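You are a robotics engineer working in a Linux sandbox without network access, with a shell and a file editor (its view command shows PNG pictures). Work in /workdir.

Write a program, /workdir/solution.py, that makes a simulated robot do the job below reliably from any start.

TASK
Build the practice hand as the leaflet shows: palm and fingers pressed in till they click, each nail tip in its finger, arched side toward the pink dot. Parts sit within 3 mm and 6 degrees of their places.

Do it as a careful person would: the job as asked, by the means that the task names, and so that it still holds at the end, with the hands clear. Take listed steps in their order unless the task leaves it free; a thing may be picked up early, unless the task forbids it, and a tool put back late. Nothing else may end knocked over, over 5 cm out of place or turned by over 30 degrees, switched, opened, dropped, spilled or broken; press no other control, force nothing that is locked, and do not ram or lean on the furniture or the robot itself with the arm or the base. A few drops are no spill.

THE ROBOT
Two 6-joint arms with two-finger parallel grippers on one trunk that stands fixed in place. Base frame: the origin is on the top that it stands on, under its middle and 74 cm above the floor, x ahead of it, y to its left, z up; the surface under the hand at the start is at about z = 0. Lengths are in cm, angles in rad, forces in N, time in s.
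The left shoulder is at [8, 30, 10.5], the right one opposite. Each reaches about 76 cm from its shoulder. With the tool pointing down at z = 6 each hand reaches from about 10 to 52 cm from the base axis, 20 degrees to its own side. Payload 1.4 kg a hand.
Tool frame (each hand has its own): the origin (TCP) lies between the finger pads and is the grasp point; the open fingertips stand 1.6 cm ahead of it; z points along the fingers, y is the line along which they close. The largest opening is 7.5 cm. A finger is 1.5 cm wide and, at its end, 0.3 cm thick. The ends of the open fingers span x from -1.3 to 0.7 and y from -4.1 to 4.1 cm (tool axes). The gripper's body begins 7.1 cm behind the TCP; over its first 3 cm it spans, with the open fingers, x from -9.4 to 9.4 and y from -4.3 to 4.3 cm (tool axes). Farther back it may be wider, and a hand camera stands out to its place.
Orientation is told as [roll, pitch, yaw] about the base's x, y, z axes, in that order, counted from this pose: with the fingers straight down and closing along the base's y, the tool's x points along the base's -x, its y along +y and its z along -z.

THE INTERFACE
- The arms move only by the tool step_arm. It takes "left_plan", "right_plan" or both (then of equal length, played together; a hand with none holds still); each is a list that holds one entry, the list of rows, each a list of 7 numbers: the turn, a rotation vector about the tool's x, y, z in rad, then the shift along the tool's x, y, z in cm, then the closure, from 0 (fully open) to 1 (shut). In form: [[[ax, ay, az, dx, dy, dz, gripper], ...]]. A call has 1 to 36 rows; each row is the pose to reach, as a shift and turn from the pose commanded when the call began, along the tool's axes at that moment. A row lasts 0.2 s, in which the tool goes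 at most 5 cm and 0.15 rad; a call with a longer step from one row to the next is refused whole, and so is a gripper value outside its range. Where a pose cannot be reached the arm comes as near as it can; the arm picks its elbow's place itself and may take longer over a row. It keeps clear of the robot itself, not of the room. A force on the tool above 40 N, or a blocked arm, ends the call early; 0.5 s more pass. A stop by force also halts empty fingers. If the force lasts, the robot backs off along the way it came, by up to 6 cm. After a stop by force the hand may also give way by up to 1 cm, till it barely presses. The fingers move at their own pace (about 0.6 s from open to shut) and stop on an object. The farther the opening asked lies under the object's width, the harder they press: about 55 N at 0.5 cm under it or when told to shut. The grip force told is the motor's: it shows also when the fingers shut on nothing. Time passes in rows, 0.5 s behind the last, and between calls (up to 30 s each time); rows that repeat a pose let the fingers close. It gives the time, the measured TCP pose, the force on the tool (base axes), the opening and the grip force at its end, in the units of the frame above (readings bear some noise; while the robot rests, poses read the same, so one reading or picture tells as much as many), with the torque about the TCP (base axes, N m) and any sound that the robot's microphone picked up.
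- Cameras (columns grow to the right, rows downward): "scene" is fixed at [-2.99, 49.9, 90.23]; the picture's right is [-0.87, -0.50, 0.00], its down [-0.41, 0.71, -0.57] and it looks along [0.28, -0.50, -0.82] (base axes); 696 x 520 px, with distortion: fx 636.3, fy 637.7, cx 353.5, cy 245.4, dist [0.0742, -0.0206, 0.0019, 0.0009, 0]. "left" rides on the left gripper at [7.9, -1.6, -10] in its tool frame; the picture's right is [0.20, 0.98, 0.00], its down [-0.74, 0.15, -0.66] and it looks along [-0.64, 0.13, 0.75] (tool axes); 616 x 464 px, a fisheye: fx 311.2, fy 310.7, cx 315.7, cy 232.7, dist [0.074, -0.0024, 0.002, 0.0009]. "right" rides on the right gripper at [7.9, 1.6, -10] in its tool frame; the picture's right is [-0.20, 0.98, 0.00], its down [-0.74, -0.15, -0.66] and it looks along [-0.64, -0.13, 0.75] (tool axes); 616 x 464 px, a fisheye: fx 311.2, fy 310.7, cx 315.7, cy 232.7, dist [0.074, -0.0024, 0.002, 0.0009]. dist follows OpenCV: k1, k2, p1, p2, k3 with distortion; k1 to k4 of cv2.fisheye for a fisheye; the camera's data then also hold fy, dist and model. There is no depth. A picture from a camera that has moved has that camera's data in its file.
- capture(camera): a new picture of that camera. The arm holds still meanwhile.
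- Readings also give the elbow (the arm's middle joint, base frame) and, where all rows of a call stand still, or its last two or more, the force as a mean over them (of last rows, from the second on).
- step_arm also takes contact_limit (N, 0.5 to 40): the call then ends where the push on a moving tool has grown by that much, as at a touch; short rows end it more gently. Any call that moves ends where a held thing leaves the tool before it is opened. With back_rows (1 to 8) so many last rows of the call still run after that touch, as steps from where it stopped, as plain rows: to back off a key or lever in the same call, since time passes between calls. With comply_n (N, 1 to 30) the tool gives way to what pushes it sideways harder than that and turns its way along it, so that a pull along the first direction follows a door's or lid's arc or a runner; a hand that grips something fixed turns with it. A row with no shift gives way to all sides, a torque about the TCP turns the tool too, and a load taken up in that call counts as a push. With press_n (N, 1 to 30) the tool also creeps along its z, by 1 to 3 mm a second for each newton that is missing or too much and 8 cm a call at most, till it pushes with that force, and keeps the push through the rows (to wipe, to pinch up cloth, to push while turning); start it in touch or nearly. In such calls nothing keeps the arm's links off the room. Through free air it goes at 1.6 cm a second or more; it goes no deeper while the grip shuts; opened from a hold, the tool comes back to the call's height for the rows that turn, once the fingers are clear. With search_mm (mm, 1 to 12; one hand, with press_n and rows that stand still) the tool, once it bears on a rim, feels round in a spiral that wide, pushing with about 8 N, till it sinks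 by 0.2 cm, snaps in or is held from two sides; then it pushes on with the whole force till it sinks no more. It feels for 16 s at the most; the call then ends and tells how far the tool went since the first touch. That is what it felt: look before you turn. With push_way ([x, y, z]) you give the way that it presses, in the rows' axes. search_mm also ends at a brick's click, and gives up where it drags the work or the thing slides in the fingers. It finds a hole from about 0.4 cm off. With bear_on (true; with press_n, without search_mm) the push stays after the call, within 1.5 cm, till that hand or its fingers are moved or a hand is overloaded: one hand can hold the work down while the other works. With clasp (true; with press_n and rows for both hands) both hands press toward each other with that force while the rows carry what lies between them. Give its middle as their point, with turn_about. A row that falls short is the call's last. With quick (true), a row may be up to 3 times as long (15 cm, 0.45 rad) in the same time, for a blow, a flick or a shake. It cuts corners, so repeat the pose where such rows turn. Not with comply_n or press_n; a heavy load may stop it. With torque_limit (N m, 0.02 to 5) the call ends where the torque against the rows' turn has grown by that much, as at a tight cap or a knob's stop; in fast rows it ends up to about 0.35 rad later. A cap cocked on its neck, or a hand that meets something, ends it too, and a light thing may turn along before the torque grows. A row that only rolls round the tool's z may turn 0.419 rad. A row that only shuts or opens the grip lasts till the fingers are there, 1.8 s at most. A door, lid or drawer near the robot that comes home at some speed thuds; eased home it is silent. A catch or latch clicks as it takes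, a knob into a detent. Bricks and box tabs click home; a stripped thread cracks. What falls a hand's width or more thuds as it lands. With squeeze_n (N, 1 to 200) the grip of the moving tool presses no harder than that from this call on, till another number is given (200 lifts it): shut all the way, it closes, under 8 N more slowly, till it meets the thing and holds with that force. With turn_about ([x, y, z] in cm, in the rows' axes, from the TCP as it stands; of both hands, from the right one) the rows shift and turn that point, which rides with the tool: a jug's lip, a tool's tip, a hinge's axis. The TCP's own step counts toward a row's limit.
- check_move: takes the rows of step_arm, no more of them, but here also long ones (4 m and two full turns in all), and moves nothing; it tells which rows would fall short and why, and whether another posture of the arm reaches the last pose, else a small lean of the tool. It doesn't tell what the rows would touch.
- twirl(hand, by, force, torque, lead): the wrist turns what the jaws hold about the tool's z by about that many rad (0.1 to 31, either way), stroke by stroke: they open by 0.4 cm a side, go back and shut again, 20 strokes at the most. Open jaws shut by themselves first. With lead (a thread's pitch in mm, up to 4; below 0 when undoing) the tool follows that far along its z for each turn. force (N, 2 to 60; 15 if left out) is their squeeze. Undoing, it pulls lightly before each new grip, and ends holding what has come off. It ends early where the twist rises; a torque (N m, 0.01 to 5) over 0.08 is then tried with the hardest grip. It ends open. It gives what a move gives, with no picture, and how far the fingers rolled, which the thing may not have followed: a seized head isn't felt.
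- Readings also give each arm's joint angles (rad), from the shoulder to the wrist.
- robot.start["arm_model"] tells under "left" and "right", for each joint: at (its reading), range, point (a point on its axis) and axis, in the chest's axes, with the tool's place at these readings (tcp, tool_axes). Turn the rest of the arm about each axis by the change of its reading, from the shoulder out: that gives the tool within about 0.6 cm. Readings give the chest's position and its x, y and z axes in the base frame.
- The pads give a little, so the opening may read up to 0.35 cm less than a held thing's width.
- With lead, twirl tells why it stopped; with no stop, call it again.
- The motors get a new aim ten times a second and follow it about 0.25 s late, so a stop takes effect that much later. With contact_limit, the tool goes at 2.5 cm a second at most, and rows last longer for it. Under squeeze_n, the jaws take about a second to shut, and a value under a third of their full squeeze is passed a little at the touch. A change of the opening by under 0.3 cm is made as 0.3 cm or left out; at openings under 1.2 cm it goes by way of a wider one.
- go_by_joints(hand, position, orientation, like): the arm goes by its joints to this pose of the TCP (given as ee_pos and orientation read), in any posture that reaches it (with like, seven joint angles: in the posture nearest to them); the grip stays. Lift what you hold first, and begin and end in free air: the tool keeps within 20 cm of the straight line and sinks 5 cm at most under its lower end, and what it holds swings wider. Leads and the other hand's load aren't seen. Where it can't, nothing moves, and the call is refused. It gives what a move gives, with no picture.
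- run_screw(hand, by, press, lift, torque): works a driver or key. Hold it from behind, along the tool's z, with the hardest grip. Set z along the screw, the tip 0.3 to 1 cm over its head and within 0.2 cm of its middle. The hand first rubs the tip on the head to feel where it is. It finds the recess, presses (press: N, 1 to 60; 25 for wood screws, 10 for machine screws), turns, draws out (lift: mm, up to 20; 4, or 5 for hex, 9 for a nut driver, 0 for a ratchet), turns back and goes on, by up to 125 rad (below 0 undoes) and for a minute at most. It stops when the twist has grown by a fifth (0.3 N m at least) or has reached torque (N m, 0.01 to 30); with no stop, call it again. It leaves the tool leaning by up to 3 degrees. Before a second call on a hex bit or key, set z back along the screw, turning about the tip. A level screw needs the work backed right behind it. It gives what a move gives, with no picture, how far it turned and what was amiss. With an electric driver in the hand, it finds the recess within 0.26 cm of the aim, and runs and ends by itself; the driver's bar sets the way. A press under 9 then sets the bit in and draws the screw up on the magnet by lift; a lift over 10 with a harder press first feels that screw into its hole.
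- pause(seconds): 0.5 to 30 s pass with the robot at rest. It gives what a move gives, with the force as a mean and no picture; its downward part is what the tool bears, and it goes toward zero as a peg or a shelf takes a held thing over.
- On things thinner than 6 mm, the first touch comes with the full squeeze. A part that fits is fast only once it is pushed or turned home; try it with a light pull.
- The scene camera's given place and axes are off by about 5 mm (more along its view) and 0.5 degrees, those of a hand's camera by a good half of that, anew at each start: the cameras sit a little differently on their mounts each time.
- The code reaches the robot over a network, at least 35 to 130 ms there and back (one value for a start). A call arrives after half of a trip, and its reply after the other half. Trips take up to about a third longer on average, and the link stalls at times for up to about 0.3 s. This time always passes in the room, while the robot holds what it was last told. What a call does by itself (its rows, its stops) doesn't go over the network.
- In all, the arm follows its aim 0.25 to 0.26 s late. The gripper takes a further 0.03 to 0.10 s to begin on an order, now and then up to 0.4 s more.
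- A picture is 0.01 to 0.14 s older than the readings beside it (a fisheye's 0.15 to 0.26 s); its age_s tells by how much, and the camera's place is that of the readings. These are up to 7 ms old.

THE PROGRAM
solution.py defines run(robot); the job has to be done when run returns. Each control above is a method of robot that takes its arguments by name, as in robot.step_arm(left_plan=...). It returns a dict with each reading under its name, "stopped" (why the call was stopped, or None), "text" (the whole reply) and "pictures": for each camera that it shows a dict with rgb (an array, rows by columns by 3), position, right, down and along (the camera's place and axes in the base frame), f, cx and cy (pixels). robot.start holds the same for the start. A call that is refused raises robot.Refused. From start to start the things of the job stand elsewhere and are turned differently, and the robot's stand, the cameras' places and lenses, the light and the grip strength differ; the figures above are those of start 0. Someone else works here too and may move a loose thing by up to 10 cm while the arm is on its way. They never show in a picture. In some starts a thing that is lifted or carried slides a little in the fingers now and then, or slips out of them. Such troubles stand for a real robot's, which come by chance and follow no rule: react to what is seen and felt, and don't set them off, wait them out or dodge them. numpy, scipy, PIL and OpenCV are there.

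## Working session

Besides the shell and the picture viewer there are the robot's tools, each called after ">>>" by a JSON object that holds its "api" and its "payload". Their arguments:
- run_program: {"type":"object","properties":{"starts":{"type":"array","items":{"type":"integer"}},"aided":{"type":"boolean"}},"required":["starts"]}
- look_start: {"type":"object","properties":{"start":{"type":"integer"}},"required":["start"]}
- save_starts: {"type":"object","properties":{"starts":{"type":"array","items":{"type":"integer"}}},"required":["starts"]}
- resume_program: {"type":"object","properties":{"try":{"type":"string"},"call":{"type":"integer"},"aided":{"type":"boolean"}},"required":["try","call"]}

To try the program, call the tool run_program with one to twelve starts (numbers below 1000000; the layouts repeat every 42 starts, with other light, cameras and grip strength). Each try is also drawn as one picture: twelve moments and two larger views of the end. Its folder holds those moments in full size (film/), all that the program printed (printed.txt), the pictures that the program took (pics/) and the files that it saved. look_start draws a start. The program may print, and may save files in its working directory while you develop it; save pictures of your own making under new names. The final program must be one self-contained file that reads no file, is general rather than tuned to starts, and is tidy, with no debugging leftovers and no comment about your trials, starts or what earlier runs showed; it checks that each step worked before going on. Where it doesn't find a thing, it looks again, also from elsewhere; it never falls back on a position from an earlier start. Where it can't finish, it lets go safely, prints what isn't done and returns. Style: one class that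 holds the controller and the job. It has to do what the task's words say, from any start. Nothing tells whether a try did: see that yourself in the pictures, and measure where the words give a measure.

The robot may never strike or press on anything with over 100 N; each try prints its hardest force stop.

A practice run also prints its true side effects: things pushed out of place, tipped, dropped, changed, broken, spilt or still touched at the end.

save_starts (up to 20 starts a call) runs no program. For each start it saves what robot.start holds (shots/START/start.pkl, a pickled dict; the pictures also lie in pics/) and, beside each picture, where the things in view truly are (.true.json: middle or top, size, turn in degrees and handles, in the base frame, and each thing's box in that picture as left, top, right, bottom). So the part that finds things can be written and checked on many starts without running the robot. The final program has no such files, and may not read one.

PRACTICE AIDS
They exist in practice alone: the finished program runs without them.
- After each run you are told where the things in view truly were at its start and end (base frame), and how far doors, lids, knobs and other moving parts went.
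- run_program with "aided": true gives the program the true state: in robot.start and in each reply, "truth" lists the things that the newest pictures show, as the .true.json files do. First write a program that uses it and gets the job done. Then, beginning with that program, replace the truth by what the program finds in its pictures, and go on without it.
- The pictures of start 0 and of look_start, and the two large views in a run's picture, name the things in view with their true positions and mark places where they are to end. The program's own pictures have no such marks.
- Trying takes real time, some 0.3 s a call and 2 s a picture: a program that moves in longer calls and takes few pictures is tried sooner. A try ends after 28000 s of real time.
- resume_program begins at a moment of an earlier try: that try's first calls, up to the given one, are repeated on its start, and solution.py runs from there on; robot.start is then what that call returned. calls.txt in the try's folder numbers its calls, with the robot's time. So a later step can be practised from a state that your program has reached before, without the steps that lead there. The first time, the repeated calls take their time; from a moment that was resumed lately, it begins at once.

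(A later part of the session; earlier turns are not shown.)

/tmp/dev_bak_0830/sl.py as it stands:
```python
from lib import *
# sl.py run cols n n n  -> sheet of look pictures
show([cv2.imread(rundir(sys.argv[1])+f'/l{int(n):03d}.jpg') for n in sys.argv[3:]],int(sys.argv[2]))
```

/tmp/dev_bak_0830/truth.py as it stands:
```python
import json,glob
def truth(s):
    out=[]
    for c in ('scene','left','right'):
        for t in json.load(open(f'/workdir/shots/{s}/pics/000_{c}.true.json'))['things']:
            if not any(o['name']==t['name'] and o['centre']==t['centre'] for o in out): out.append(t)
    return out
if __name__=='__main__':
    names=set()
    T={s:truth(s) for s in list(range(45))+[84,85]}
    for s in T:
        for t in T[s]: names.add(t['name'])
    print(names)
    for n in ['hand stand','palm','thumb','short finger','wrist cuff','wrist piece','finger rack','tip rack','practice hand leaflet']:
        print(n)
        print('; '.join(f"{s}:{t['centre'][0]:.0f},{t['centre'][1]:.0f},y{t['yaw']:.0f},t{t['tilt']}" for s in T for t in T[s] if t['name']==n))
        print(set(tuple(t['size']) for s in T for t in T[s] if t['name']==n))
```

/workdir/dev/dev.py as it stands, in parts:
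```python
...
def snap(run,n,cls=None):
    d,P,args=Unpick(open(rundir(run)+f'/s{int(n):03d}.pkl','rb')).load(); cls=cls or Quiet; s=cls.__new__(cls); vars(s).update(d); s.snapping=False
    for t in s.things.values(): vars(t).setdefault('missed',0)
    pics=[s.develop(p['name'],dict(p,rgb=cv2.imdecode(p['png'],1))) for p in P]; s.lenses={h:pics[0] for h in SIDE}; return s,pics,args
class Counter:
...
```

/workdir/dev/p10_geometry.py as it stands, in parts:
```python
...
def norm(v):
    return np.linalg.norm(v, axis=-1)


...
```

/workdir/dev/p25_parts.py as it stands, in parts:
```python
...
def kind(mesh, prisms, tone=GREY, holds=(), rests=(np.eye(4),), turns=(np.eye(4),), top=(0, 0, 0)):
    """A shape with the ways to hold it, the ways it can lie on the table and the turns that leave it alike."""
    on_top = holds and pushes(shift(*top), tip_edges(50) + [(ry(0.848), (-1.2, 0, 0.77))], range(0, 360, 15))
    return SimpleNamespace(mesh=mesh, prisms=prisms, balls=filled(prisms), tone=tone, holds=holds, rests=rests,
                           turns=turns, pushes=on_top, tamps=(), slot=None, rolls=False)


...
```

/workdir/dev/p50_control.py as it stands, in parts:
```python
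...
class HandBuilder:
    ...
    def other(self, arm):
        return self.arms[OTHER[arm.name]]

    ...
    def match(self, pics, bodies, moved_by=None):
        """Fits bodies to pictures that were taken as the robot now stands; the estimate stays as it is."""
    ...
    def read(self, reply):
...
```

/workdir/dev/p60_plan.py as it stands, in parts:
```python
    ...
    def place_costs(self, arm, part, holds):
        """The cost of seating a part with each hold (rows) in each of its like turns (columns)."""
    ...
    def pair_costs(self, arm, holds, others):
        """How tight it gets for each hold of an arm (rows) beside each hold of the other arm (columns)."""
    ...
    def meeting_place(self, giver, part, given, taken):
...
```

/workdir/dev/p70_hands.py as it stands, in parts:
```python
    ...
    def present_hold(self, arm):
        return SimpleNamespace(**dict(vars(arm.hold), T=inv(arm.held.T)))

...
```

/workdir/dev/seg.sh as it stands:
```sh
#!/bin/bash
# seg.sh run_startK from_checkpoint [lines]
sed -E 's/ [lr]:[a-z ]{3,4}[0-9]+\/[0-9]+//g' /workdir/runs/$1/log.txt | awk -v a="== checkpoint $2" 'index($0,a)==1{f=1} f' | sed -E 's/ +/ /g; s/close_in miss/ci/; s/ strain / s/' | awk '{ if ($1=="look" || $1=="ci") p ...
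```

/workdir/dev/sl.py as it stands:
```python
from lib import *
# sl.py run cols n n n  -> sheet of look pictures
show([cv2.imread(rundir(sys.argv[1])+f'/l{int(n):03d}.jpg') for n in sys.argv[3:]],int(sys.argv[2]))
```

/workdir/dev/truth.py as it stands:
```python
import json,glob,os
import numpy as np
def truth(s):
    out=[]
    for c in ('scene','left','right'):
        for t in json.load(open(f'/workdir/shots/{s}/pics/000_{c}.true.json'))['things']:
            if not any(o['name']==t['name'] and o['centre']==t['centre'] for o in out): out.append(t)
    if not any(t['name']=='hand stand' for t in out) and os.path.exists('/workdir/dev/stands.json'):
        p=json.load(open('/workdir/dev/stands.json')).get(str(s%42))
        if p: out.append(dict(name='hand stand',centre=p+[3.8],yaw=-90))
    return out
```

```bash
cd /workdir/dev; W=170 ./seg.sh 047_start226 short 130; python ns.py 045 047 | tail -30
```

```text
== checkpoint short finger: call 519 t=1001
 TRUE short finger 0,0,0/0/0 stand [36.0, 15.0] -90.0
 way 298 207
 look 113 tip ra q0.83 try0 s2; look 114 red na q0.75 try0 s0;pick red nail left 4.0 tool z [ 0. 0.342 -0.94 ] y [-1. 0. 0.]
 look 115 tip ra q0.84 try0 s3; ci 2.2 [ 1.676 -0.317 0.269]; ci 0 [-0.177 0.718 0.264]; grasp width 1.01 1.0
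 look 116 tip ra q0.84 try0 s2; look 117 tip ra q0.84 tryj0.00 s1; look 118 tip ra q0.60 tryj0.63 s59; jam [466. 284.]
 look 119 red na q0.75 try0 s4;held 1.4 False
 look 120 red na q0.76 try0 s20; look 121 red na q0.74 try0 s15; peck 0 miss ( 0.4 -0.8 -1.6|-0.3 -0.1 -0.0) off ( 0.5 -3.0 2.8|-0.3 0.0 0.1)
 look 122 red na q0.69 try0 s24; peck 1 miss ( 0.4 2.2 6.3| 1.1 -0.4 -0.0) off ( -0.1 0.2 -0.5|-1.3 0.7 0.9)
 look 123 red na q0.75 try1 s17; peck 2 miss ( -1.5 1.6 5.6| 1.1 -0.2 0.1) off ( -1.7 -0.8 -0.1|-5.8 1.6 -0.9)
 look 124 red na q0.77 try1 s12; peck 3 miss ( -0.4 1.8 5.7| 1.0 -0.1 0.2) off ( -0.6 -2.6 -0.1|-10.8 1.1 1.6)
 look 125 red na q0.73 try0 s16; peck 4 miss ( 0.8 1.1 5.6| 1.1 -0.3 0.2) off ( -0.1 0.2 -0.6|-0.1 1.1 0.8)
 wriggle 1 ( -0.3 1.6 -1.0|-0.4 0.9 3.5)
 wriggle -1 ( 0.9 1.7 -1.6| 0.3 1.0 -1.5)
 wriggle 2 ( -0.6 1.5 -1.5|-0.1 1.1 6.1)
 wriggle -2 ( 1.1 1.2 -2.0|-0.1 1.0 -4.4)
 wriggle 3 ( -3.8 -9.9 -12.3|-3.1 2.3 8.3)
 look 126 red na q0.71 try1 s21; peck 5 miss ( 0.6 -3.5 0.6|-0.1 0.0 -0.2) off ( 0.7 -8.1 -4.6|-3.0 2.4 1.8)
 ! 579 step_arm stopped in row 17 (left hand): the held thing left the tool; the commanded pose is now the measured one {'heard': 'thud', 'stopped in row 17 (left hand)':
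red nail: the red nail slipped out of the left hand
 look 127 red na q0.15 try8 s2;red nail: the red nail doesn't show in its place
 search 128 red n+1.8/61,1.8/61
 search 129 red n+2.0/67,2.0/67
 look 130 red na q0.67 try0 s0; arch 0.68 0.64 -> 0.04
pick red nail left 101.7 tool z [-0.208 -0.978 0. ] y [0. 0. 1.]
 look 131 red na q0.65 try1 s4; ci 2.2 [ 1.163 -0.452 -0.188]; ci 0 [ 0.698 0.155 -1.764]; grasp width 3.43 3.52
 look 132 red na q0.76 try0 s3;held inf None
 search 133 red n+2.0/63,1.9/63
 look 134 red na q0.64 try0 s1; arch 0.69 0.54 -> 0.15
pick red nail left 101.7 tool z [-0.208 -0.978 0. ] y [0. 0. 1.]
 look 135 red na q0.63 try0 s2; ci 2.2 [ 0.273 -0.743 -0.57 ]; ci 0 [ 0.727 -0.11 -2.142]; grasp width 3.43 3.52
 look 136 red na q0.77 try0 s5;held inf None
 search 137 red n+2.0/69,2.0/69
 look 138 red na q0.69 try0 s0; arch 0.70 0.65 -> 0.05
pick red nail left 101.7 tool z [-0.208 -0.978 0. ] y [0. 0. 1.]
 look 139 red na q0.63 try0 s3; ci 2.2 [-0.638 -1.082 -0.942]; ci 0 [ 1.413 0.774 -2.062]; grasp width 3.43 3.52
 look 140 red na q0.76 try0 s5;held inf None
 search 141 red n+1.8/62,1.8/62
 look 142 red na q0.62 try8 s0; arch 0.64 0.54 -> 0.10
pick red nail left 101.7 tool z [-0.208 -0.978 0. ] y [0. 0. 1.]
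 look 143 red na q0.66 try0 s2; ci 2.2 [-0.307 0.378 -0.215]; ci 0 [ 1.272 1.209 -2.29 ]; grasp width 3.43 3.52
 look 144 red na q0.58 try8 s0;held inf None
 search 145 red n+1.8/62,1.8/62
 look 146 red na q0.63 try8 s1; arch 0.65 0.49 -> 0.16
pick red nail left 101.7 tool z [-0.208 -0.978 0. ] y [0. 0. 1.]
 look 147 red na q0.68 try0 s2; ci 2.2 [-0.859 -0.17 -0.88 ]; ci 0 [ 2.12 0.526 -2.326]; ci 0 [ 0.241 0.314 -2.115]; grasp width 3.43 3.52
 look 148 red na q0.66 try3 s6;held inf None
 search 149 red n+2.0/67,2.0/67
 look 150 red na q0.68 try0 s0; arch 0.70 0.64 -> 0.06
pick red nail left 101.7 tool z [-0.208 -0.978 0. ] y [0. 0. 1.]
 look 151 red na q0.67 try1 s5; ci 2.2 [ 0.914 -0.955 -0.186]; ci 0 [-0.392 1.08 -2.289]; grasp width 3.43 3.52
 look 152 red na q0.72 try0 s3;held inf None
 search 153 red n+1.9/59,1.9/59
 look 154 red na q0.64 try8 s4; arch 0.67 0.52 -> 0.15
pick red nail left 101.7 tool z [-0.208 -0.978 0. ] y [0. 0. 1.]
 look 155 red na q0.67 try0 s1; ci 2.2 [ 0.148 0.365 -0.877]; ci 0 [-0.514 -0.176 -1.821]; grasp width 3.43 3.52
 look 156 red na q0.74 try0 s3;held inf None
 search 157 red n+1.8/67,1.8/67
 look 158 red na q0.67 try0 s0; arch 0.68 0.65 -> 0.03
pick red nail left 101.7 tool z [-0.208 -0.978 0. ] y [0. 0. 1.]
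 look 159 red na q0.65 try1 s3; ci 2.2 [ 0.731 -1.232 -0.188]; ci 0 [ 0.102 0.609 -2.153]; grasp width 3.43 3.52
 look 160 red na q0.77 try0 s4;== checkpoint red nail: call 756 t=1507
 TRUE red nail -76,-87,-108/-67/90 stand [36.0, 15.0] -90.0
pick purple nail left 4.5 tool z [ 0. 0.643 -0.766] y [-1. 0. 0.]
 look 161 tip ra q0.84 try0 s1; ci 2.2 [ 0.994 -1.244 -1.5 ]; ci 0 [-0.746 -0.034 -0.072]; grasp width 0.98 1.0
 look 162 tip ra q0.83 try0 s5; look 163 tip ra q0.83 tryj0.00 s3; look 164 tip ra q0.55 tryj0.75 s140; jam [457. 264.]
 look 165 purple q0.76 try0 s5;held 1.5 False
 look 166 purple q0.76 try0 s14; look 167 purple q0.77 try0 s29; peck 0 miss ( 1.4 1.0 -0.8|-0.2 0.1 0.0) off ( 1.3 -1.6 3.2|-0.8 0.2 0.4)
 look 168 purple q0.73 try0 s9; peck 1 miss ( 0.3 0.5 -0.2|-0.1 0.2 -0.3) off ( 0.2 0.6 -6.7|-0.4 0.3 -0.1)
 look 169 purple q0.73 try0 s12; down ( 0.4 0.3 -0.1|-0.1 -0.2 -0.0)
 look 170 purple q0.77 try0 s16; released ( 0.1 0.1 -0.5|-1.2 0.1 -0.2) []
 push left 0.6 [-0. 0.866 -0.5 ] [-1. 0. 0.]
 look 171 purple q0.74 try0 s4; ci 2.2 [-1.459 0.792 0.204]; ci 0 [-0.432 -0.002 -0.194]; tamp 0.3 [-2.301 1.493 -0.548]
 tamp -0.15 [1.351 1.658 1.943]
 tamp -0.15 [2.765 0.489 1.5 ]
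 look 172 purple q0.77 try0 s6; released ( -0.2 0.2 -0.2|-0.1 -0.5 1.2) []
== checkpoint purple nail: call 825 t=1639
 TRUE purple nail 1,1,1/0/0 stand [36.0, 15.1] -91.0
pick yellow nail left 4.3 tool z [ 0. 0.643 -0.766] y [-1. 0. 0.]
 look 173 tip ra q0.82 try0 s5; ci 2.2 [ 0.481 -0.433 0.208]; ci 0 [0.338 0.429 0.559]; grasp width 0.94 1.0
 look 174 tip ra q0.80 try0 s3; look 175 tip ra q0.82 tryj0.00 s2; look 176 tip ra q0.64 tryj0.66 s145; jam [424. 279.]
 look 177 yellow q0.74 try0 s1;held 1.2 False
 look 178 yellow q0.75 try0 s30; look 179 yellow q0.74 try2n s7; peck 0 miss ( 1.8 0.7 -2.0|-0.4 0.1 -0.3) off ( 2.0 -2.0 1.8|-1.4 0.2 -0.1)
 look 180 yellow q0.74 try2n s7; peck 1 miss ( 0.1 0.9 -0.6|-0.1 0.2 0.0) off ( 0.3 -0.3 -7.2|-1.7 -0.1 1.1)
 look 181 yellow q0.74 try0 s23; down ( -0.3 -0.2 -0.1|-0.3 0.2 2.0)
 look 182 yellow q0.78 try0 s10; released ( -0.4 -0.2 -0.3|-1.5 -0.1 1.0) []
 push left 0.6 [-0. 0.866 -0.5 ] [-1. 0. 0.]
 look 183 yellow q0.73 try0 s13; ci 2.2 [-0.814 0.263 0.297]; ci 0 [0.147 0.002 0.496]; tamp 0.3 [-1.048 2.061 -0.341]
 tamp -0.15 [1.793 1.19 1.921]
 tamp -0.15 [0.809 0.433 1.269]
 look 184 yellow q0.75 try0 s8; released ( -0.3 0.4 -0.2|-0.8 -0.3 0.2) []
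== checkpoint yellow nail: call 888 t=1757
 TRUE yellow nail 0,1,1/-1/0 stand [36.0, 15.1] -91.0
pick teal nail right 1.6 tool z [-0.819 0. -0.574] y [ 0. -1. 0.]
 look 185 tip ra q0.83 try0 s7; ci 2.2 [-1.115 0.765 -0.736]; ci 0 [ 0.697 0.623 -0.231]; grasp width 0.21 0.32
 look 186 tip ra q0.83 try0 s8; look 187 tip ra q0.82 tryj0.00 s8; look 188 tip ra q0.46 tryj0.49 s6; jam [279. 188.]
held 1.5 False
 look 189 teal n q0.67 try0 s17; look 190 teal n q0.75 try0 s21; peck 0 miss ( -0.3 1.0 -2.7|-0.1 0.0 0.0) off ( -0.5 -1.6 1.6|-0.3 -0.2 1.0)
 look 191 teal n q0.69 try0 s19; peck 1 miss ( 0.3 0.6 -1.7|-0.4 -0.4 -0.1) off ( 0.3 0.1 -8.3|-0.7 -0.6 0.4)
 look 192 teal n q0.71 try0 s10; down ( -0.2 0.0 0.0|-0.1 0.5 0.8)
 look 193 teal n q0.73 try0 s12; released ( -0.0 -0.1 0.1|-1.0 -0.4 0.6) []
 push left 0.6 [-0. 0.866 -0.5 ] [-1. 0. 0.]
 look 194 teal n q0.68 try0 s10; ci 2.2 [ 0.411 -0.596 0.27 ]; ci 0 [-0.983 0.737 -0.07 ]; tamp 0.3 [-0.192 0.884 0.859]
 tamp -0.15 [2.297 1.196 1.618]
 tamp -0.15 [0.777 1.07 1.717]
 look 195 teal n q0.66 try8 s7; released ( -0.3 0.3 -0.1|-0.2 -0.2 1.9) []
== checkpoint teal nail: call 950 t=1875
 TRUE teal nail 0,0,1/0/0 stand [36.0, 15.1] -91.0
pick blue nail right 1.4 tool z [-0.766 0. -0.643] y [ 0. -1. 0.]
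 look 196 tip ra q0.83 try0 s6; ci 2.2 [ 0.25 -0.434 0.373]; ci 0 [-0.781 0.079 -0.414]; grasp width 0.21 0.32
 look 197 tip ra q0.82 try0 s1; look 198 tip ra q0.82 tryj0.00 s3; look 199 tip ra q0.55 tryj0.38 s12; jam [239. 157.]
held 1.2 False
 look 200 blue n q0.76 try0 s14; look 201 blue n q0.76 try0 s8; peck 0 miss ( -0.3 -0.2 -2.1|-0.2 -0.4 0.0) off ( -0.9 -3.1 2.2|-0.2 -0.5 0.5)
 look 202 blue n q0.70 try8 s5; peck 1 miss ( 0.0 0.6 -0.6| 0.0 -0.1 -0.0) off ( 0.2 0.1 -7.8|-0.6 -0.5 1.1)
 look 203 blue n q0.72 try8 s13; down ( -0.1 0.1 -0.0|-0.4 -0.0 1.6)
 look 204 blue n q0.80 try0 s27; released ( -0.2 0.0 -0.3|-1.1 -0.1 0.0) []
 push left 0.6 [-0. 0.866 -0.5 ] [-1. 0. 0.]
 look 205 blue n q0.73 try0 s7; ci 2.2 [-0.07 -1.194 -0.115]; ci 0 [-0.107 0.547 -0.071]; tamp 0.3 [0.394 1.365 0.519]
 tamp -0.15 [2.423 2.011 1.844]
 tamp -0.15 [1.884 0.503 1.917]
 look 206 blue n q0.75 try0 s4; released ( -0.2 0.2 -0.2|-0.6 -0.2 1.3) []
== checkpoint blue nail: call 1011 t=2008
 TRUE blue nail 0,-0,1/0/0 stand [36.1, 15.1] -91.0
 search 207 red n+1.6/62,1.6/62
 look 208 red na q0.62 try8 s0; arch 0.61 0.59 -> 0.02
pick red nail left 14.8 tool z [0.208 0.978 0. ] y [0. 0. 1.]
 look 209 red na q0.59 try8a s3; ci 2.2 [ 1.76 -0.528 -0.019]; ci 0 [ 0.571 -0.354 -3.546]; grasp width 3.43 3.52
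 look 210 red na q0.77 try0 s6;held inf None
 search 211 red n+2.0/61,2.0/64
 look 212 red na q0.62 try8 s0; arch 0.63 0.55 -> 0.08
face 95 rim hits [(0, 90), (1, 3), (6, 1), (9, 1)]
  ok mean [-0.1   0.2  -7.13 -0.59  0.    0.32] sd [0.32 0.22 0.86 0.4  0.39 0.6 ]
  aloft mean [-0.45 -2.29  2.38 -0.16  0.    0.38] sd [0.95 0.92 0.99 0.29 0.5  0.65]
   045_start143 blue (1.6 -1.4 2.0|2.0 -2.1 -1.2) (-0.3 0.9 -1.8|0.4 -0.0 -0.1) (0.7 1.5 -2.6|0.6 -0.1 0.0) (1.3 0.8 -0.3|1.8 -1.2 -0.4) (0.1 0.1 -0.6|1.2 -0.8 -0.3)
   047_start220 red (-0.0 -1.9 4.7|0.2 -0.5 0.0) (1.8 0.2 0.1|0.0 0.2 0.1) (0.2 0.3 -6.7|-0.2 -0.2 0.7)
   047_start224 yellow (-1.6 -2.4 0.9|-0.2 -0.7 0.2) (0.5 0.5 -0.6|0.3 0.8 0.2)
   047_start228 blue (0.0 -2.1 4.3|0.7 -0.4 -0.2) (0.2 0.8 -1.2|1.2 -0.3 -0.5)
   047_start231 blue (-1.6 -2.0 3.8|0.2 -0.0 -0.4) (-0.3 0.9 -0.4|0.8 0.5 -0.2) (0.4 -0.0 -0.1|1.1 -0.0 -0.1) (-0.1 -0.5 -0.1|0.6 0.4 0.2) (-1.1 -0.8 -0.3|0.8 3.4 0.2)
edge 16 rim hits [(0, 13), (1, 2), (4, 1)]
  ok mean [ 0.14  0.18 -6.68 -0.71  0.05  0.02] sd [0.27 0.3  0.93 0.74 0.26 0.4 ]
  aloft mean [ 0.95 -1.88  3.48 -0.13 -0.14  0.32] sd [0.78 0.44 0.91 0.67 0.31 0.9 ]
   047_start223 yellow (1.0 -2.2 3.8|-0.6 -0.3 -0.2) (2.0 1.0 0.2|1.1 -0.4 0.0) (-0.5 0.1 -6.4|-0.8 -0.2 0.0)
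   047_start223 blue (0.7 -2.9 4.7|-0.9 0.2 -0.4) (0.7 0.6 -1.8|1.2 -0.3 -0.1)
   047_start226 red (0.5 -3.0 2.8|-0.3 0.0 0.1) (-0.1 0.2 -0.5|-1.3 0.7 0.9) (-1.7 -0.8 -0.1|-5.8 1.6 -0.9) (-0.6 -2.6 -0.1|-10.8 1.1 1.6) (-0.1 0.2 -0.6|-0.1 1.1 0.8)
```

```bash
cd /workdir/dev; grep -n "pick blue" ../runs/045_start143/log.txt; awk '/pick blue/{f=1} f' ../runs/045_start143/log.txt | cut -c1-190 | head -70; cat ns.py
```

```text
385:pick blue nail right 1.7 tool z [-0.643  0.    -0.766] y [0. 1. 0.]
pick blue nail right 1.7 tool z [-0.643  0.    -0.766] y [0. 1. 0.]
      look 161 tip ra q0.81 try0 strain 5 r:tip 83/290 r:blue29/27
   close_in miss 2.2 [-1.021 -0.244  0.611]
   close_in miss 0 [ 0.365  1.029 -1.534]
   grasp width 0.22 0.32
      look 162 tip ra q0.79 try0 strain 2 r:tip 81/239
      look 163 tip ra q0.79 tryj0.00 strain 0 r:tip 81/239
      look 164 tip ra q0.67 tryj0.57 strain 7 r:tip 69/238
   jam [194. 161.]
held 1.3 False
      look 165 blue n q0.71 try8 strain 9 r:stan82/97 r:palm70/105 r:inde78/39 r:midd66/69 r:ring58/61 r:thum85/16 r:shor62/79 r:yell75/31 r:teal47/23 r:red 63/18 r:purp75/30 l:stan82/122 l:
      look 166 blue n q0.74 try8a strain 5 r:stan84/107 r:palm79/101 r:inde77/38 r:midd67/76 r:ring72/65 r:shor64/44 r:yell72/40 r:teal58/30 r:red 54/17 r:purp68/37 l:stan82/124 l:cuff44/45 
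   peck 0 miss (  0.4  -0.8  -0.9|-0.0 -0.1 -0.1) off (  1.6  -1.4   2.0| 2.0 -2.1 -1.2)
      look 167 blue n q0.74 try8 strain 12 r:stan84/92 r:palm75/108 r:inde47/49 r:midd66/86 r:ring67/77 r:thum83/24 r:shor67/34 r:yell70/44 r:teal65/33 r:red 56/20 r:purp72/42 l:stan81/123 l
   peck 1 miss ( -0.9   1.2   5.0| 0.2  0.3  0.0) off ( -0.3   0.9  -1.8| 0.4 -0.0 -0.1)
   wriggle 1 (  2.6   2.3  -9.8|-0.1 -1.0  2.3)
      look 168 blue n q0.74 try8 strain 11 r:stan81/92 r:palm77/106 r:inde53/48 r:midd66/88 r:ring72/74 r:thum82/25 r:shor71/32 r:yell71/46 r:teal57/36 r:red 62/18 r:purp73/43 l:stan81/123 l
   peck 2 miss (  0.7   1.6   4.0| 0.2  0.2  0.1) off (  0.7   1.5  -2.6| 0.6 -0.1  0.0)
      look 169 blue n q0.75 try8a strain 5 r:stan82/86 r:palm74/108 r:inde48/48 r:midd67/86 r:ring72/73 r:thum81/28 r:shor70/33 r:yell69/42 r:teal59/36 r:red 57/17 r:purp72/39 l:stan82/124 l
   peck 3 miss (  0.4  -0.4   5.7| 0.3  0.1  0.1) off (  1.3   0.8  -0.3| 1.8 -1.2 -0.4)
      look 170 blue n q0.75 try8 strain 19 r:stan82/79 r:palm74/104 r:inde57/49 r:midd68/87 r:ring73/70 r:thum80/29 r:shor68/31 r:yell69/44 r:teal56/38 r:red 58/20 r:purp73/45 l:stan82/124 l
   peck 4 miss ( -0.0  -0.0   6.3| 0.5  0.1 -0.1) off (  0.1   0.1  -0.6| 1.2 -0.8 -0.3)
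      look 171 blue n q0.74 try8 strain 8 r:stan81/72 r:cuff81/16 r:palm71/104 r:inde64/48 r:midd68/87 r:ring75/74 r:thum80/29 r:shor71/39 r:yell71/43 r:teal59/36 r:red 59/19 r:purp73/46 l:s
   peck 5 miss ( -0.1  -1.1   6.0| 0.5  0.2 -0.0) off (  1.0  -1.0  -0.7| 0.8 -0.5 -0.4)
   wriggle 1 (  0.7  -0.4  -0.8| 0.8 -0.7  2.3)
   wriggle -1 (  1.2  -0.3  -0.8| 1.1 -0.3 -2.9)
   wriggle 2 (  0.8  -0.3  -0.5| 0.5 -0.3  4.9)
   wriggle -2 (  1.1  -0.4  -0.3| 1.7 -0.5 -5.8)
   wriggle 3 ( -0.4   1.0  -0.7| 0.6 -0.5  7.6)
   wriggle -3 (  7.5  -5.0 -14.2|-0.6 -3.3 -8.9)
      look 172 blue n q0.76 try8 strain 10 r:stan78/69 r:cuff80/17 r:palm69/103 r:inde63/52 r:midd73/80 r:ring73/71 r:thum80/29 r:shor74/31 r:yell69/44 r:teal54/36 r:red 62/17 r:purp68/48 l:
   peck 6 miss (  0.1   0.7   6.2| 0.5  0.3  0.0) off ( -0.1   0.8  -0.8| 0.4  0.0  0.2)
   wriggle 1 ( -0.2   1.1  -0.7| 0.4 -0.0  3.1)
   wriggle -1 (  0.1   1.3  -0.9| 0.5  0.1 -2.3)
   wriggle 2 ( -0.3   1.3  -0.8|-0.2  0.0  5.7)
   wriggle -2 (  0.5   0.8  -0.4| 0.8  0.1 -4.8)
   wriggle 3 ( -0.9   3.0  -1.0| 0.3  0.1  8.0)
      look 173 blue n q0.75 try8a strain 4 r:stan81/69 r:cuff83/16 r:palm68/103 r:inde61/51 r:midd69/82 r:ring74/70 r:thum79/27 r:shor72/35 r:yell67/47 r:teal60/37 r:purp72/46 l:stan81/125 l
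   peck 7 miss ( -0.2   0.7   5.9| 0.6  0.3 -0.1) off ( -1.1  -1.7  -0.9|-1.0  1.4 -0.1)
      look 174 blue n q0.76 try8a strain 3 r:stan83/79 r:palm73/103 r:inde48/48 r:midd65/85 r:ring73/75 r:thum81/27 r:shor71/31 r:yell71/43 r:teal58/37 r:red 56/17 r:purp72/41 l:stan81/124 l
   peck 8 miss ( -0.5  -1.2   5.4| 0.6  0.1  0.0) off (  0.7  -0.6  -1.4| 0.9 -0.5 -0.7)
   wriggle 1 (  0.3  -0.2  -1.2| 1.2 -0.7  2.2)
   wriggle -1 (  1.6  -1.1  -1.3| 1.0 -0.4 -3.4)
   wriggle 2 (  0.2   0.9  -1.5| 0.7 -0.6  4.9)
   wriggle -2 (  2.1  -2.5  -1.3| 0.9 -0.5 -5.8)
      look 175 blue n q0.76 try8 strain 5 r:stan82/77 r:cuff81/16 r:palm71/101 r:inde57/50 r:midd69/88 r:ring75/65 r:thum82/28 r:shor71/31 r:yell68/46 r:teal57/35 r:red 63/19 r:purp73/46 l:s
   peck 9 miss (  0.2   0.1   5.0| 0.6  0.2  0.0) off (  0.3   2.3  -1.1| 2.9 -1.6 -0.1)
blue nail: the blue nail doesn't go into its place
held inf 8.3
      look 176 blue n q0.46 try8 strain 3 l:blue55/58
   close_in miss 2.2 [-0.907  0.733 -0.621]
   close_in miss 0 [-0.863  0.363  0.054]
   grasp width 0.29 0.32
      look 177 blue n q0.57 try8 strain 3 l:blue62/53 r:blue59/39
held inf 4.4
      look 178 blue n q0.70 try0 strain 2 r:blue80/65 l:blue65/61
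   close_in miss 2.2 [-1.531 -0.038  1.027]
   close_in miss 0 [-0.839  0.116  0.463]
   grasp width 0.22 0.32
      look 179 blue n q0.75 try0 strain 2 r:blue81/91 l:blue74/59
held 1.3 False
      look 180 blue n q0.76 try0 strain 11 r:palm71/45 r:midd75/48 r:ring74/73 r:shor72/120 r:yell80/23 r:teal71/49 r:blue79/88 l:stan80/124 l:cuff38/53 l:wris74/62 l:palm73/217 l:inde70/64 
      look 181 blue n q0.76 try0 strain 10 r:palm84/87 r:inde80/16 r:midd39/25 r:ring63/45 r:shor69/126 r:blue81/77 l:stan78/123 l:cuff34/54 l:wris71/62 l:palm73/216 l:inde69/64 l:midd78/127
   peck 0 miss (  0.8  -0.5  -1.5|-0.0 -0.3 -0.1) off (  1.3  -2.7   2.2|-0.1 -0.6  0.4)
      look 182 blue n q0.73 try8 strain 6 r:palm84/109 r:midd47/28 r:ring54/40 r:shor70/136 r:blue75/68 l:stan77/123 l:cuff34/54 l:wris77/62 l:palm73/214 l:inde69/61 l:midd77/125 l:ring71/18
   peck 1 miss (  0.6   0.4  -0.2|-0.3  0.0 -0.2) off (  0.2  -0.1  -6.7|-1.1 -0.0  0.9)
      look 183 blue n q0.69 try8 strain 13 r:palm82/105 r:midd51/28 r:ring59/35 r:shor71/136 r:blue70/67 l:stan79/121 l:cuff37/54 l:wris78/62 l:palm74/214 l:inde69/61 l:midd77/122 l:ring71/1
   down (  0.5   0.1  -0.4| 0.1 -0.2  1.0)
      look 184 blue n q0.76 try0 strain 12 r:palm82/115 r:midd61/41 r:ring60/53 r:shor68/103 r:yell77/16 r:teal85/50 r:blue76/67 l:stan78/123 l:cuff38/54 l:wris72/62 l:palm72/213 l:inde67/61
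   released (  0.1  -0.2  -0.1|-1.2 -0.0  0.9) []
import glob,re,sys,collections
import numpy as np
num=lambda s:[float(x) for x in re.findall(r'-?\d+\.\d+',s)]
rows=[]
for run in sys.argv[1:]:
  for d in sorted(glob.glob(f'/workdir/runs/{run}_start*')):
    try: L=open(d+'/log.txt').read().splitlines()
    except: continue
    name=None; w=None; cur=None
    for l in L:
        if l.startswith('pick'): name=l.split()[1] if 'nail' in l else None
        if 'grasp width' in l: w=float(l.split()[3])
        m=re.match(r' +peck (\d) miss (.*) off (.*)',l)
        if m and name:
            if m.group(1)=='0': cur=dict(run=d.split('/')[-1],name=name,grip='edge' if w>0.5 else 'face',p=[]); rows.append(cur)
            cur['p'].append((num(m.group(2)),num(m.group(3))))
for g in('face','edge'):
    R=[r for r in rows if r['grip']==g]
    n=[sum(o[2]<1.5 and o[2]>-3.5 and m[2]>3 for m,o in r['p']) for r in R]
    print(g,len(R),'rim hits',sorted(collections.Counter(n).items()))
    ok=np.array([r['p'][-1][1] for r,k in zip(R,n) if k==0]); print('  ok mean',ok.mean(0).round(2),'sd',ok.std(0).round(2))
    al=np.array([r['p'][0][1] for r,k in zip(R,n) if k==0]); print('  aloft mean',al.mean(0).round(2),'sd',al.std(0).round(2))
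    for r,k in zip(R,n):
        if k: print('  ',r['run'],r['name'],' '.join('(%.1f %.1f %.1f|%.1f %.1f %.1f)'%tuple(o) for m,o in r['p'][:5]))
```

```bash
cd /workdir/dev; cat > ns2.py <<'E'
import glob,re,sys,collections
import numpy as np
num=lambda s:[float(x) for x in re.findall(r'-?\d+\.\d*',s)]
rows=[]
for run in sys.argv[1:]:
  for d in sorted(glob.glob(f'/workdir/runs/{run}_start*')):
    try: L=open(d+'/log.txt').read().splitlines()
    except: continue
    name=None; w=None; cur=None; n=0
    for l in L:
        if l.startswith('pick'):
            name=l.split()[1] if 'nail' in l else None; n=0
            if name: v=num(l.split('tool z')[1]); z,y=np.array(v[:3]),np.array(v[3:6]); c=7.9*np.cross(y,z)-10*z; ang=np.degrees(np.arccos(c[2]/np.linalg.norm(c))); hand=l.split()[3]
        if 'grasp width' in l: w=float(l.split()[3]); n+=1
        m=re.match(r' +peck (\d) miss (.*) off (.*)',l)
        if m and name and n==1:
            if m.group(1)=='0': cur=dict(run=d.split('/')[-1],name=name,grip='edge' if w>0.5 else 'face',p=[],ang=ang,hand=hand); rows.append(cur)
            cur['p'].append((num(m.group(2)),num(m.group(3))))
for g in('face','edge'):
  for lo,hi in((0,15),(15,30),(30,45),(45,60),(60,75),(75,130)):
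    R=[r for r in rows if r['grip']==g and lo<=r['ang']<hi]
    n=[sum(o[2]<1.5 and o[2]>-3.5 and m[2]>3 for m,o in r['p']) for r in R]
    print(g,lo,hi,len(R),'rim hits',sorted(collections.Counter(n).items()),dict(collections.Counter(r['name']+r['hand'][0] for r in R)))
E
python ns2.py 033 035 037 038 040 045 047
```

```text
face 0 15 10 rim hits [(0, 3), (1, 3), (2, 2), (6, 1), (9, 1)] {'bluer': 7, 'tealr': 3}
face 15 30 1 rim hits [(6, 1)] {'bluer': 1}
face 30 45 0 rim hits [] {}
face 45 60 0 rim hits [] {}
face 60 75 60 rim hits [(0, 58), (1, 2)] {'redr': 4, 'redl': 30, 'bluer': 14, 'yellowr': 1, 'tealr': 4, 'bluel': 3, 'teall': 2, 'yellowl': 1, 'purpler': 1}
face 75 130 129 rim hits [(0, 125), (1, 3), (9, 1)] {'yellowr': 27, 'tealr': 35, 'purplel': 16, 'redl': 10, 'bluer': 13, 'purpler': 15, 'yellowl': 13}
edge 0 15 0 rim hits [] {}
edge 15 30 0 rim hits [] {}
edge 30 45 0 rim hits [] {}
edge 45 60 8 rim hits [(0, 7), (4, 1)] {'redl': 8}
edge 60 75 12 rim hits [(0, 12)] {'purpler': 2, 'bluer': 3, 'redl': 3, 'purplel': 3, 'yellowl': 1}
edge 75 130 19 rim hits [(0, 18), (1, 1)] {'tealr': 3, 'yellowl': 8, 'teall': 3, 'purpler': 2, 'bluer': 1, 'yellowr': 1, 'purplel': 1}
```

```bash
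cd /workdir/dev; cat > t1.py <<'E'
from dev import *
import time
s,pics,args=snap('047_start226',132)
part=s.things['red nail']; arm=part.parent; print(arm.name)
takes=part.kind.holds; print(len(takes))
def desc(h): return 'z%s y%s w%.2f p%s'%(np.round(h.T[:3,2],2),np.round(h.T[:3,1],2),h.width,np.round(h.point,1))
for a in s.arms.values():
    c=s.place_costs(a,part,takes).min(1)
    print(a.name,[(i,round(c[i],1)) for i in np.flatnonzero(np.isfinite(c))])
    for i in np.flatnonzero(np.isfinite(c)): print('   ',i,desc(takes[i]),round(c[i],1))
taker=s.other(arm); hold=s.present_hold(arm)
p=s.pair_costs(arm,[hold],takes)[0]; mid=np.flatnonzero(np.isfinite(p))
back=s.place_costs(arm,part,takes).min(1); B=np.flatnonzero(np.isfinite(back))
for j in mid:
    v=s.pair_costs(taker,[takes[j]],[takes[k] for k in B])[0]
    t=time.time(); m=[s.meeting_place(arm,part,hold,takes[j]) is not None for _ in range(3)]
    print(j,desc(takes[j]),round(p[j],1),m,[(k,round(x,1),s.meeting_place(taker,part,takes[j],takes[k]) is not None) for k,x in zip(B,v) if np.isfinite(x)],'%.1f s'%(time.time()-t))
E
python t1.py; W=170 ./seg.sh 047_start226 blue 120 | tail -75
```

```text
left
134
left [(np.int64(75), np.float64(3.3)), (np.int64(76), np.float64(2.7)), (np.int64(77), np.float64(2.5)), (np.int64(78), np.float64(2.5)), (np.int64(79), np.float64(2.6)), (np.int64(80), np.float64(2.4)), (np.int64(81), np.float64(1.9)), (np.int64(82), np.float64(1.4))]
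    75 z[ 0.  1. -0.] y[-1.  0.  0.] w1.00 p[0.  0.1 2.9] 3.3
    76 z[ 0.    0.98 -0.17] y[-1.  0.  0.] w1.00 p[0.  0.1 2.9] 2.7
    77 z[ 0.    0.94 -0.34] y[-1.  0.  0.] w1.00 p[0.  0.1 2.9] 2.5
    78 z[ 0.    0.87 -0.5 ] y[-1.  0.  0.] w1.00 p[0.  0.1 2.9] 2.5
    79 z[ 0.    0.77 -0.64] y[-1.  0.  0.] w1.00 p[0.  0.1 2.9] 2.6
    80 z[ 0.    0.64 -0.77] y[-1.  0.  0.] w1.00 p[0.  0.1 2.9] 2.4
    81 z[ 0.    0.5  -0.87] y[-1.  0.  0.] w1.00 p[0.  0.1 2.9] 1.9
    82 z[ 0.    0.34 -0.94] y[-1.  0.  0.] w1.00 p[0.  0.1 2.9] 1.4
right [(np.int64(75), np.float64(3.0)), (np.int64(76), np.float64(2.5))]
    75 z[ 0.  1. -0.] y[-1.  0.  0.] w1.00 p[0.  0.1 2.9] 3.0
    76 z[ 0.    0.98 -0.17] y[-1.  0.  0.] w1.00 p[0.  0.1 2.9] 2.5
112 z[ 0.    0.87 -0.5 ] y[1. 0. 0.] w1.20 p[0.  0.  1.4] 3.5 [True, True, True] [] 0.2 s
113 z[ 0.    0.94 -0.34] y[1. 0. 0.] w1.20 p[0.  0.  1.4] 3.8 [True, True, True] [] 0.2 s
114 z[0.   0.87 0.5 ] y[-1.  0.  0.] w1.20 p[0.  0.  1.4] 3.3 [True, True, True] [] 0.2 s
115 z[0.   0.94 0.34] y[-1.  0.  0.] w1.20 p[0.  0.  1.4] 3.3 [True, True, True] [] 0.2 s
117 z[0.94 0.   0.34] y[0. 1. 0.] w0.32 p[0.  0.  1.4] 4.7 [True, True, True] [] 0.2 s
132 z[-0.87  0.    0.5 ] y[ 0. -1.  0.] w0.32 p[0.  0.  1.4] 4.7 [True, True, True] [] 0.2 s
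133 z[-0.94  0.    0.34] y[ 0. -1.  0.] w0.32 p[0.  0.  1.4] 3.9 [True, True, True] [] 0.2 s
== checkpoint blue nail: call 1011 t=2008
 TRUE blue nail 0,-0,1/0/0 stand [36.1, 15.1] -91.0
 search 207 red n+1.6/62,1.6/62
 look 208 red na q0.62 try8 s0; arch 0.61 0.59 -> 0.02
pick red nail left 14.8 tool z [0.208 0.978 0. ] y [0. 0. 1.]
 look 209 red na q0.59 try8a s3; ci 2.2 [ 1.76 -0.528 -0.019]; ci 0 [ 0.571 -0.354 -3.546]; grasp width 3.43 3.52
 look 210 red na q0.77 try0 s6;held inf None
 search 211 red n+2.0/61,2.0/64
 look 212 red na q0.62 try8 s0; arch 0.63 0.55 -> 0.08
pick red nail left 14.7 tool z [-0.208 0.978 0. ] y [ 0. 0. -1.]
 look 213 red na q0.56 try8 s7; ci 2.2 [-0.747 -0.966 0.219]; ci 0 [ 1.476 -0.173 -2.348]; grasp width 3.43 3.52
 look 214 red na q0.62 try8 s13;held inf 13.4
 look 215 red na q0.59 try8 s3; look 216 red na q0.35 try8 s1;red nail: the red nail isn't where it was
held inf 13.3
 look 217 red na q0.60 try8 s2; look 218 red na q0.40 try8a s0;red nail: the red nail isn't where it was
held inf 13.2
 look 219 red na q0.58 try8 s0; look 220 red na q0.42 try8a s0;red nail: the red nail isn't where it was
held inf 13.1
 look 221 red na q0.62 try8 s0; look 222 red na q0.55 try8 s4; arch 0.55 0.40 -> 0.23
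 ci 2.2 [-0.092 -0.513 0.558]; ci 0 [ 0.645 0.85 -0.086]; grasp width 0.94 1.2
 ! 1086 step_arm stopped in row 2 (right hand): the held thing left the tool; the commanded pose is now the measured one {'stopped in row 2 (right hand)': 'the held thing
red nail: the red nail slipped out of the right hand
 ! 1091 step_arm None {'heard': 'thud'}
 search 223 red n+2.1/68,2.1/68
 search 224 red n-1.6/55,1.6/49
 search 225 red n+2.1/67,2.1/67
 search 226 red n-1.7/57,1.7/57
 search 227 red n+2.1/72,2.1/72
 search 228 red n-1.8/58,1.7/58
 search 229 red n+2.2/67,2.2/67
 search 230 red n+1.9/63,1.8/61
 look 231 red na q0.63 try8 s0; arch 0.65 0.54 -> 0.11
pick red nail right 101.7 tool z [ 0.208 -0.978 0. ] y [ 0. 0. -1.]
 look 232 red na q0.64 try0 s2; ci 2.2 [ 0.474 0.639 -0.932]; ci 0 [-0.126 -0.649 -1.671]; grasp width 3.43 3.52
 look 233 red na q0.77 try0 s4;held inf None
 search 234 red n+2.0/59,2.0/59
 look 235 red na q0.68 try8a s4; arch 0.69 0.57 -> 0.12
pick red nail right 101.8 tool z [ 0.208 -0.978 0. ] y [ 0. 0. -1.]
 look 236 red na q0.73 try0 s5; ci 2.2 [ 0.428 0.189 -0.024]; ci 0 [-0.03 0.085 -1.034]; grasp width 0.0 3.52
red nail: the jaws didn't close on the red nail
 search 237 red n+2.1/68,2.1/67
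 look 238 red na q0.67 try0 s0; arch 0.68 0.61 -> 0.07
pick red nail right 102.2 tool z [-0.208 -0.978 0. ] y [ 0. 0. -1.]
 look 239 red na q0.73 try0 s1; ci 2.2 [-0.838 0.216 0.014]; ci 0 [ 0.346 -1.128 -0.507]; grasp width 3.43 3.52
 look 240 red na q0.68 try0 s1;held inf None
 search 241 red n+1.9/60,1.9/60
 look 242 red na q0.63 try8 s3; arch 0.66 0.54 -> 0.12
pick red nail right 101.9 tool z [ 0.208 -0.978 0. ] y [ 0. 0. -1.]
 look 243 red na q0.61 try8a s11; ci 2.2 [ 0.4 -0.953 -1.344]; ci 0 [ 1.254 2.242 -2.772]; ci 0 [-0.638 -0.672 -2.705]; grasp width 3.43 3.52
 look 244 red na q0.57 try8 s3;held inf None
 search 245 red n+2.1/63,2.1/63
 look 246 red na q0.65 try0 s5; arch 0.67 0.53 -> 0.14
pick red nail right 101.7 tool z [ 0.208 -0.978 0. ] y [ 0. 0. -1.]
 look 247 red na q0.63 try8a s7; ci 2.2 [-0.362 -0.291 -0.67 ]; ci 0 [ 1.499 1.09 -1.794]; grasp width 3.43 3.52
 look 248 red na q0.59 try8 s6;held inf None
 search 249 red n+2.0/64,2.0/64
 look 250 red na q0.65 try0 s1; arch 0.68 0.57 -> 0.11
pick red nail right 101.7 tool z [ 0.208 -0.978 0. ] y [ 0. 0. -1.]
 look 251 red na q0.63 try8 s6; ci 2.2 [ 1.32 0.641 -1.404]; ci 0 [ 0.566 -0.115 -3.727]; grasp width 3.43 3.52
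 look 252 red na q0.73 try0 s6;held inf None
== checkpoint red nail: call 1234 t=2485
 TRUE red nail 392,-41,-144/168/90 stand [36.1, 15.1] -91.0
the red nail couldn't be put in its place
Not done: red nail
 END cuf:1,-1,0/0/0 wri:0,-1,0/1/0 pal:0,-0,0/0/0 ind:0,-1,1/0/0 mid:0,-0,0/-1/0 rin:0,-1,1/0/0 thu:1,-0,0/1/0 sho:0,-0,0/0/0 red:392,-41,-144/168/90 pur:0,-0,1/0/0 yel:0
ODD red:392,-41,-144/168/90
```

```bash
cd /workdir/dev; python sl.py 047_start226 2 214 215 216 218 221 222; grep -n "look 21[4-9]\|look 22[0-2]" ../runs/047_start226/log.txt | cut -c1-150; grep -h "grasp width .* 1.2$" ../runs/04*/log.txt | sort | uniq -c
```

```text
518:      look 214 red na q0.62 try8 strain 13 l:red 66/92
520:      look 215 red na q0.59 try8 strain 3 l:red 63/88
521:      look 216 red na q0.35 try8 strain 1 r:red 5/59 l:red 62/72
524:      look 217 red na q0.60 try8 strain 2 l:red 65/70
525:      look 218 red na q0.40 try8a strain 0 r:red 9/44 l:red 63/71
528:      look 219 red na q0.58 try8 strain 0 l:red 63/71
529:      look 220 red na q0.42 try8a strain 0 r:red 0/31 l:red 62/77
532:      look 221 red na q0.62 try8 strain 0 l:red 66/81
533:      look 222 red na q0.55 try8 strain 4 r:red 45/44 l:red 65/74
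      5    grasp width 0.0 1.2
      1    grasp width 0.07 1.2
      1    grasp width 0.1 1.2
      1    grasp width 0.22 1.2
      1    grasp width 0.24 1.2
      4    grasp width 0.27 1.2
      1    grasp width 0.49 1.2
      1    grasp width 0.75 1.2
      1    grasp width 0.76 1.2
      1    grasp width 0.82 1.2
      1    grasp width 0.86 1.2
      1    grasp width 0.88 1.2
      1    grasp width 0.91 1.2
      1    grasp width 0.94 1.2
      1    grasp width 0.99 1.2
      1    grasp width 1.01 1.2
      1    grasp width 1.02 1.2
      1    grasp width 1.03 1.2
      3    grasp width 1.05 1.2
      2    grasp width 1.06 1.2
      8    grasp width 1.08 1.2
      3    grasp width 1.09 1.2
      2    grasp width 1.1 1.2
      3    grasp width 1.11 1.2
      1    grasp width 1.38 1.2
      1    grasp width 1.43 1.2
      1    grasp width 1.52 1.2
      1    grasp width 1.58 1.2
      1    grasp width 1.64 1.2
      1    grasp width 1.66 1.2
      1    grasp width 1.78 1.2
      1    grasp width 1.79 1.2
      1    grasp width 1.81 1.2
      1    grasp width 1.82 1.2
      1    grasp width 1.86 1.2
      1    grasp width 1.89 1.2
      1    grasp width 1.91 1.2
      1    grasp width 1.94 1.2
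      1    grasp width 2.03 1.2
      1    grasp width 2.04 1.2
      2    grasp width 2.08 1.2
```

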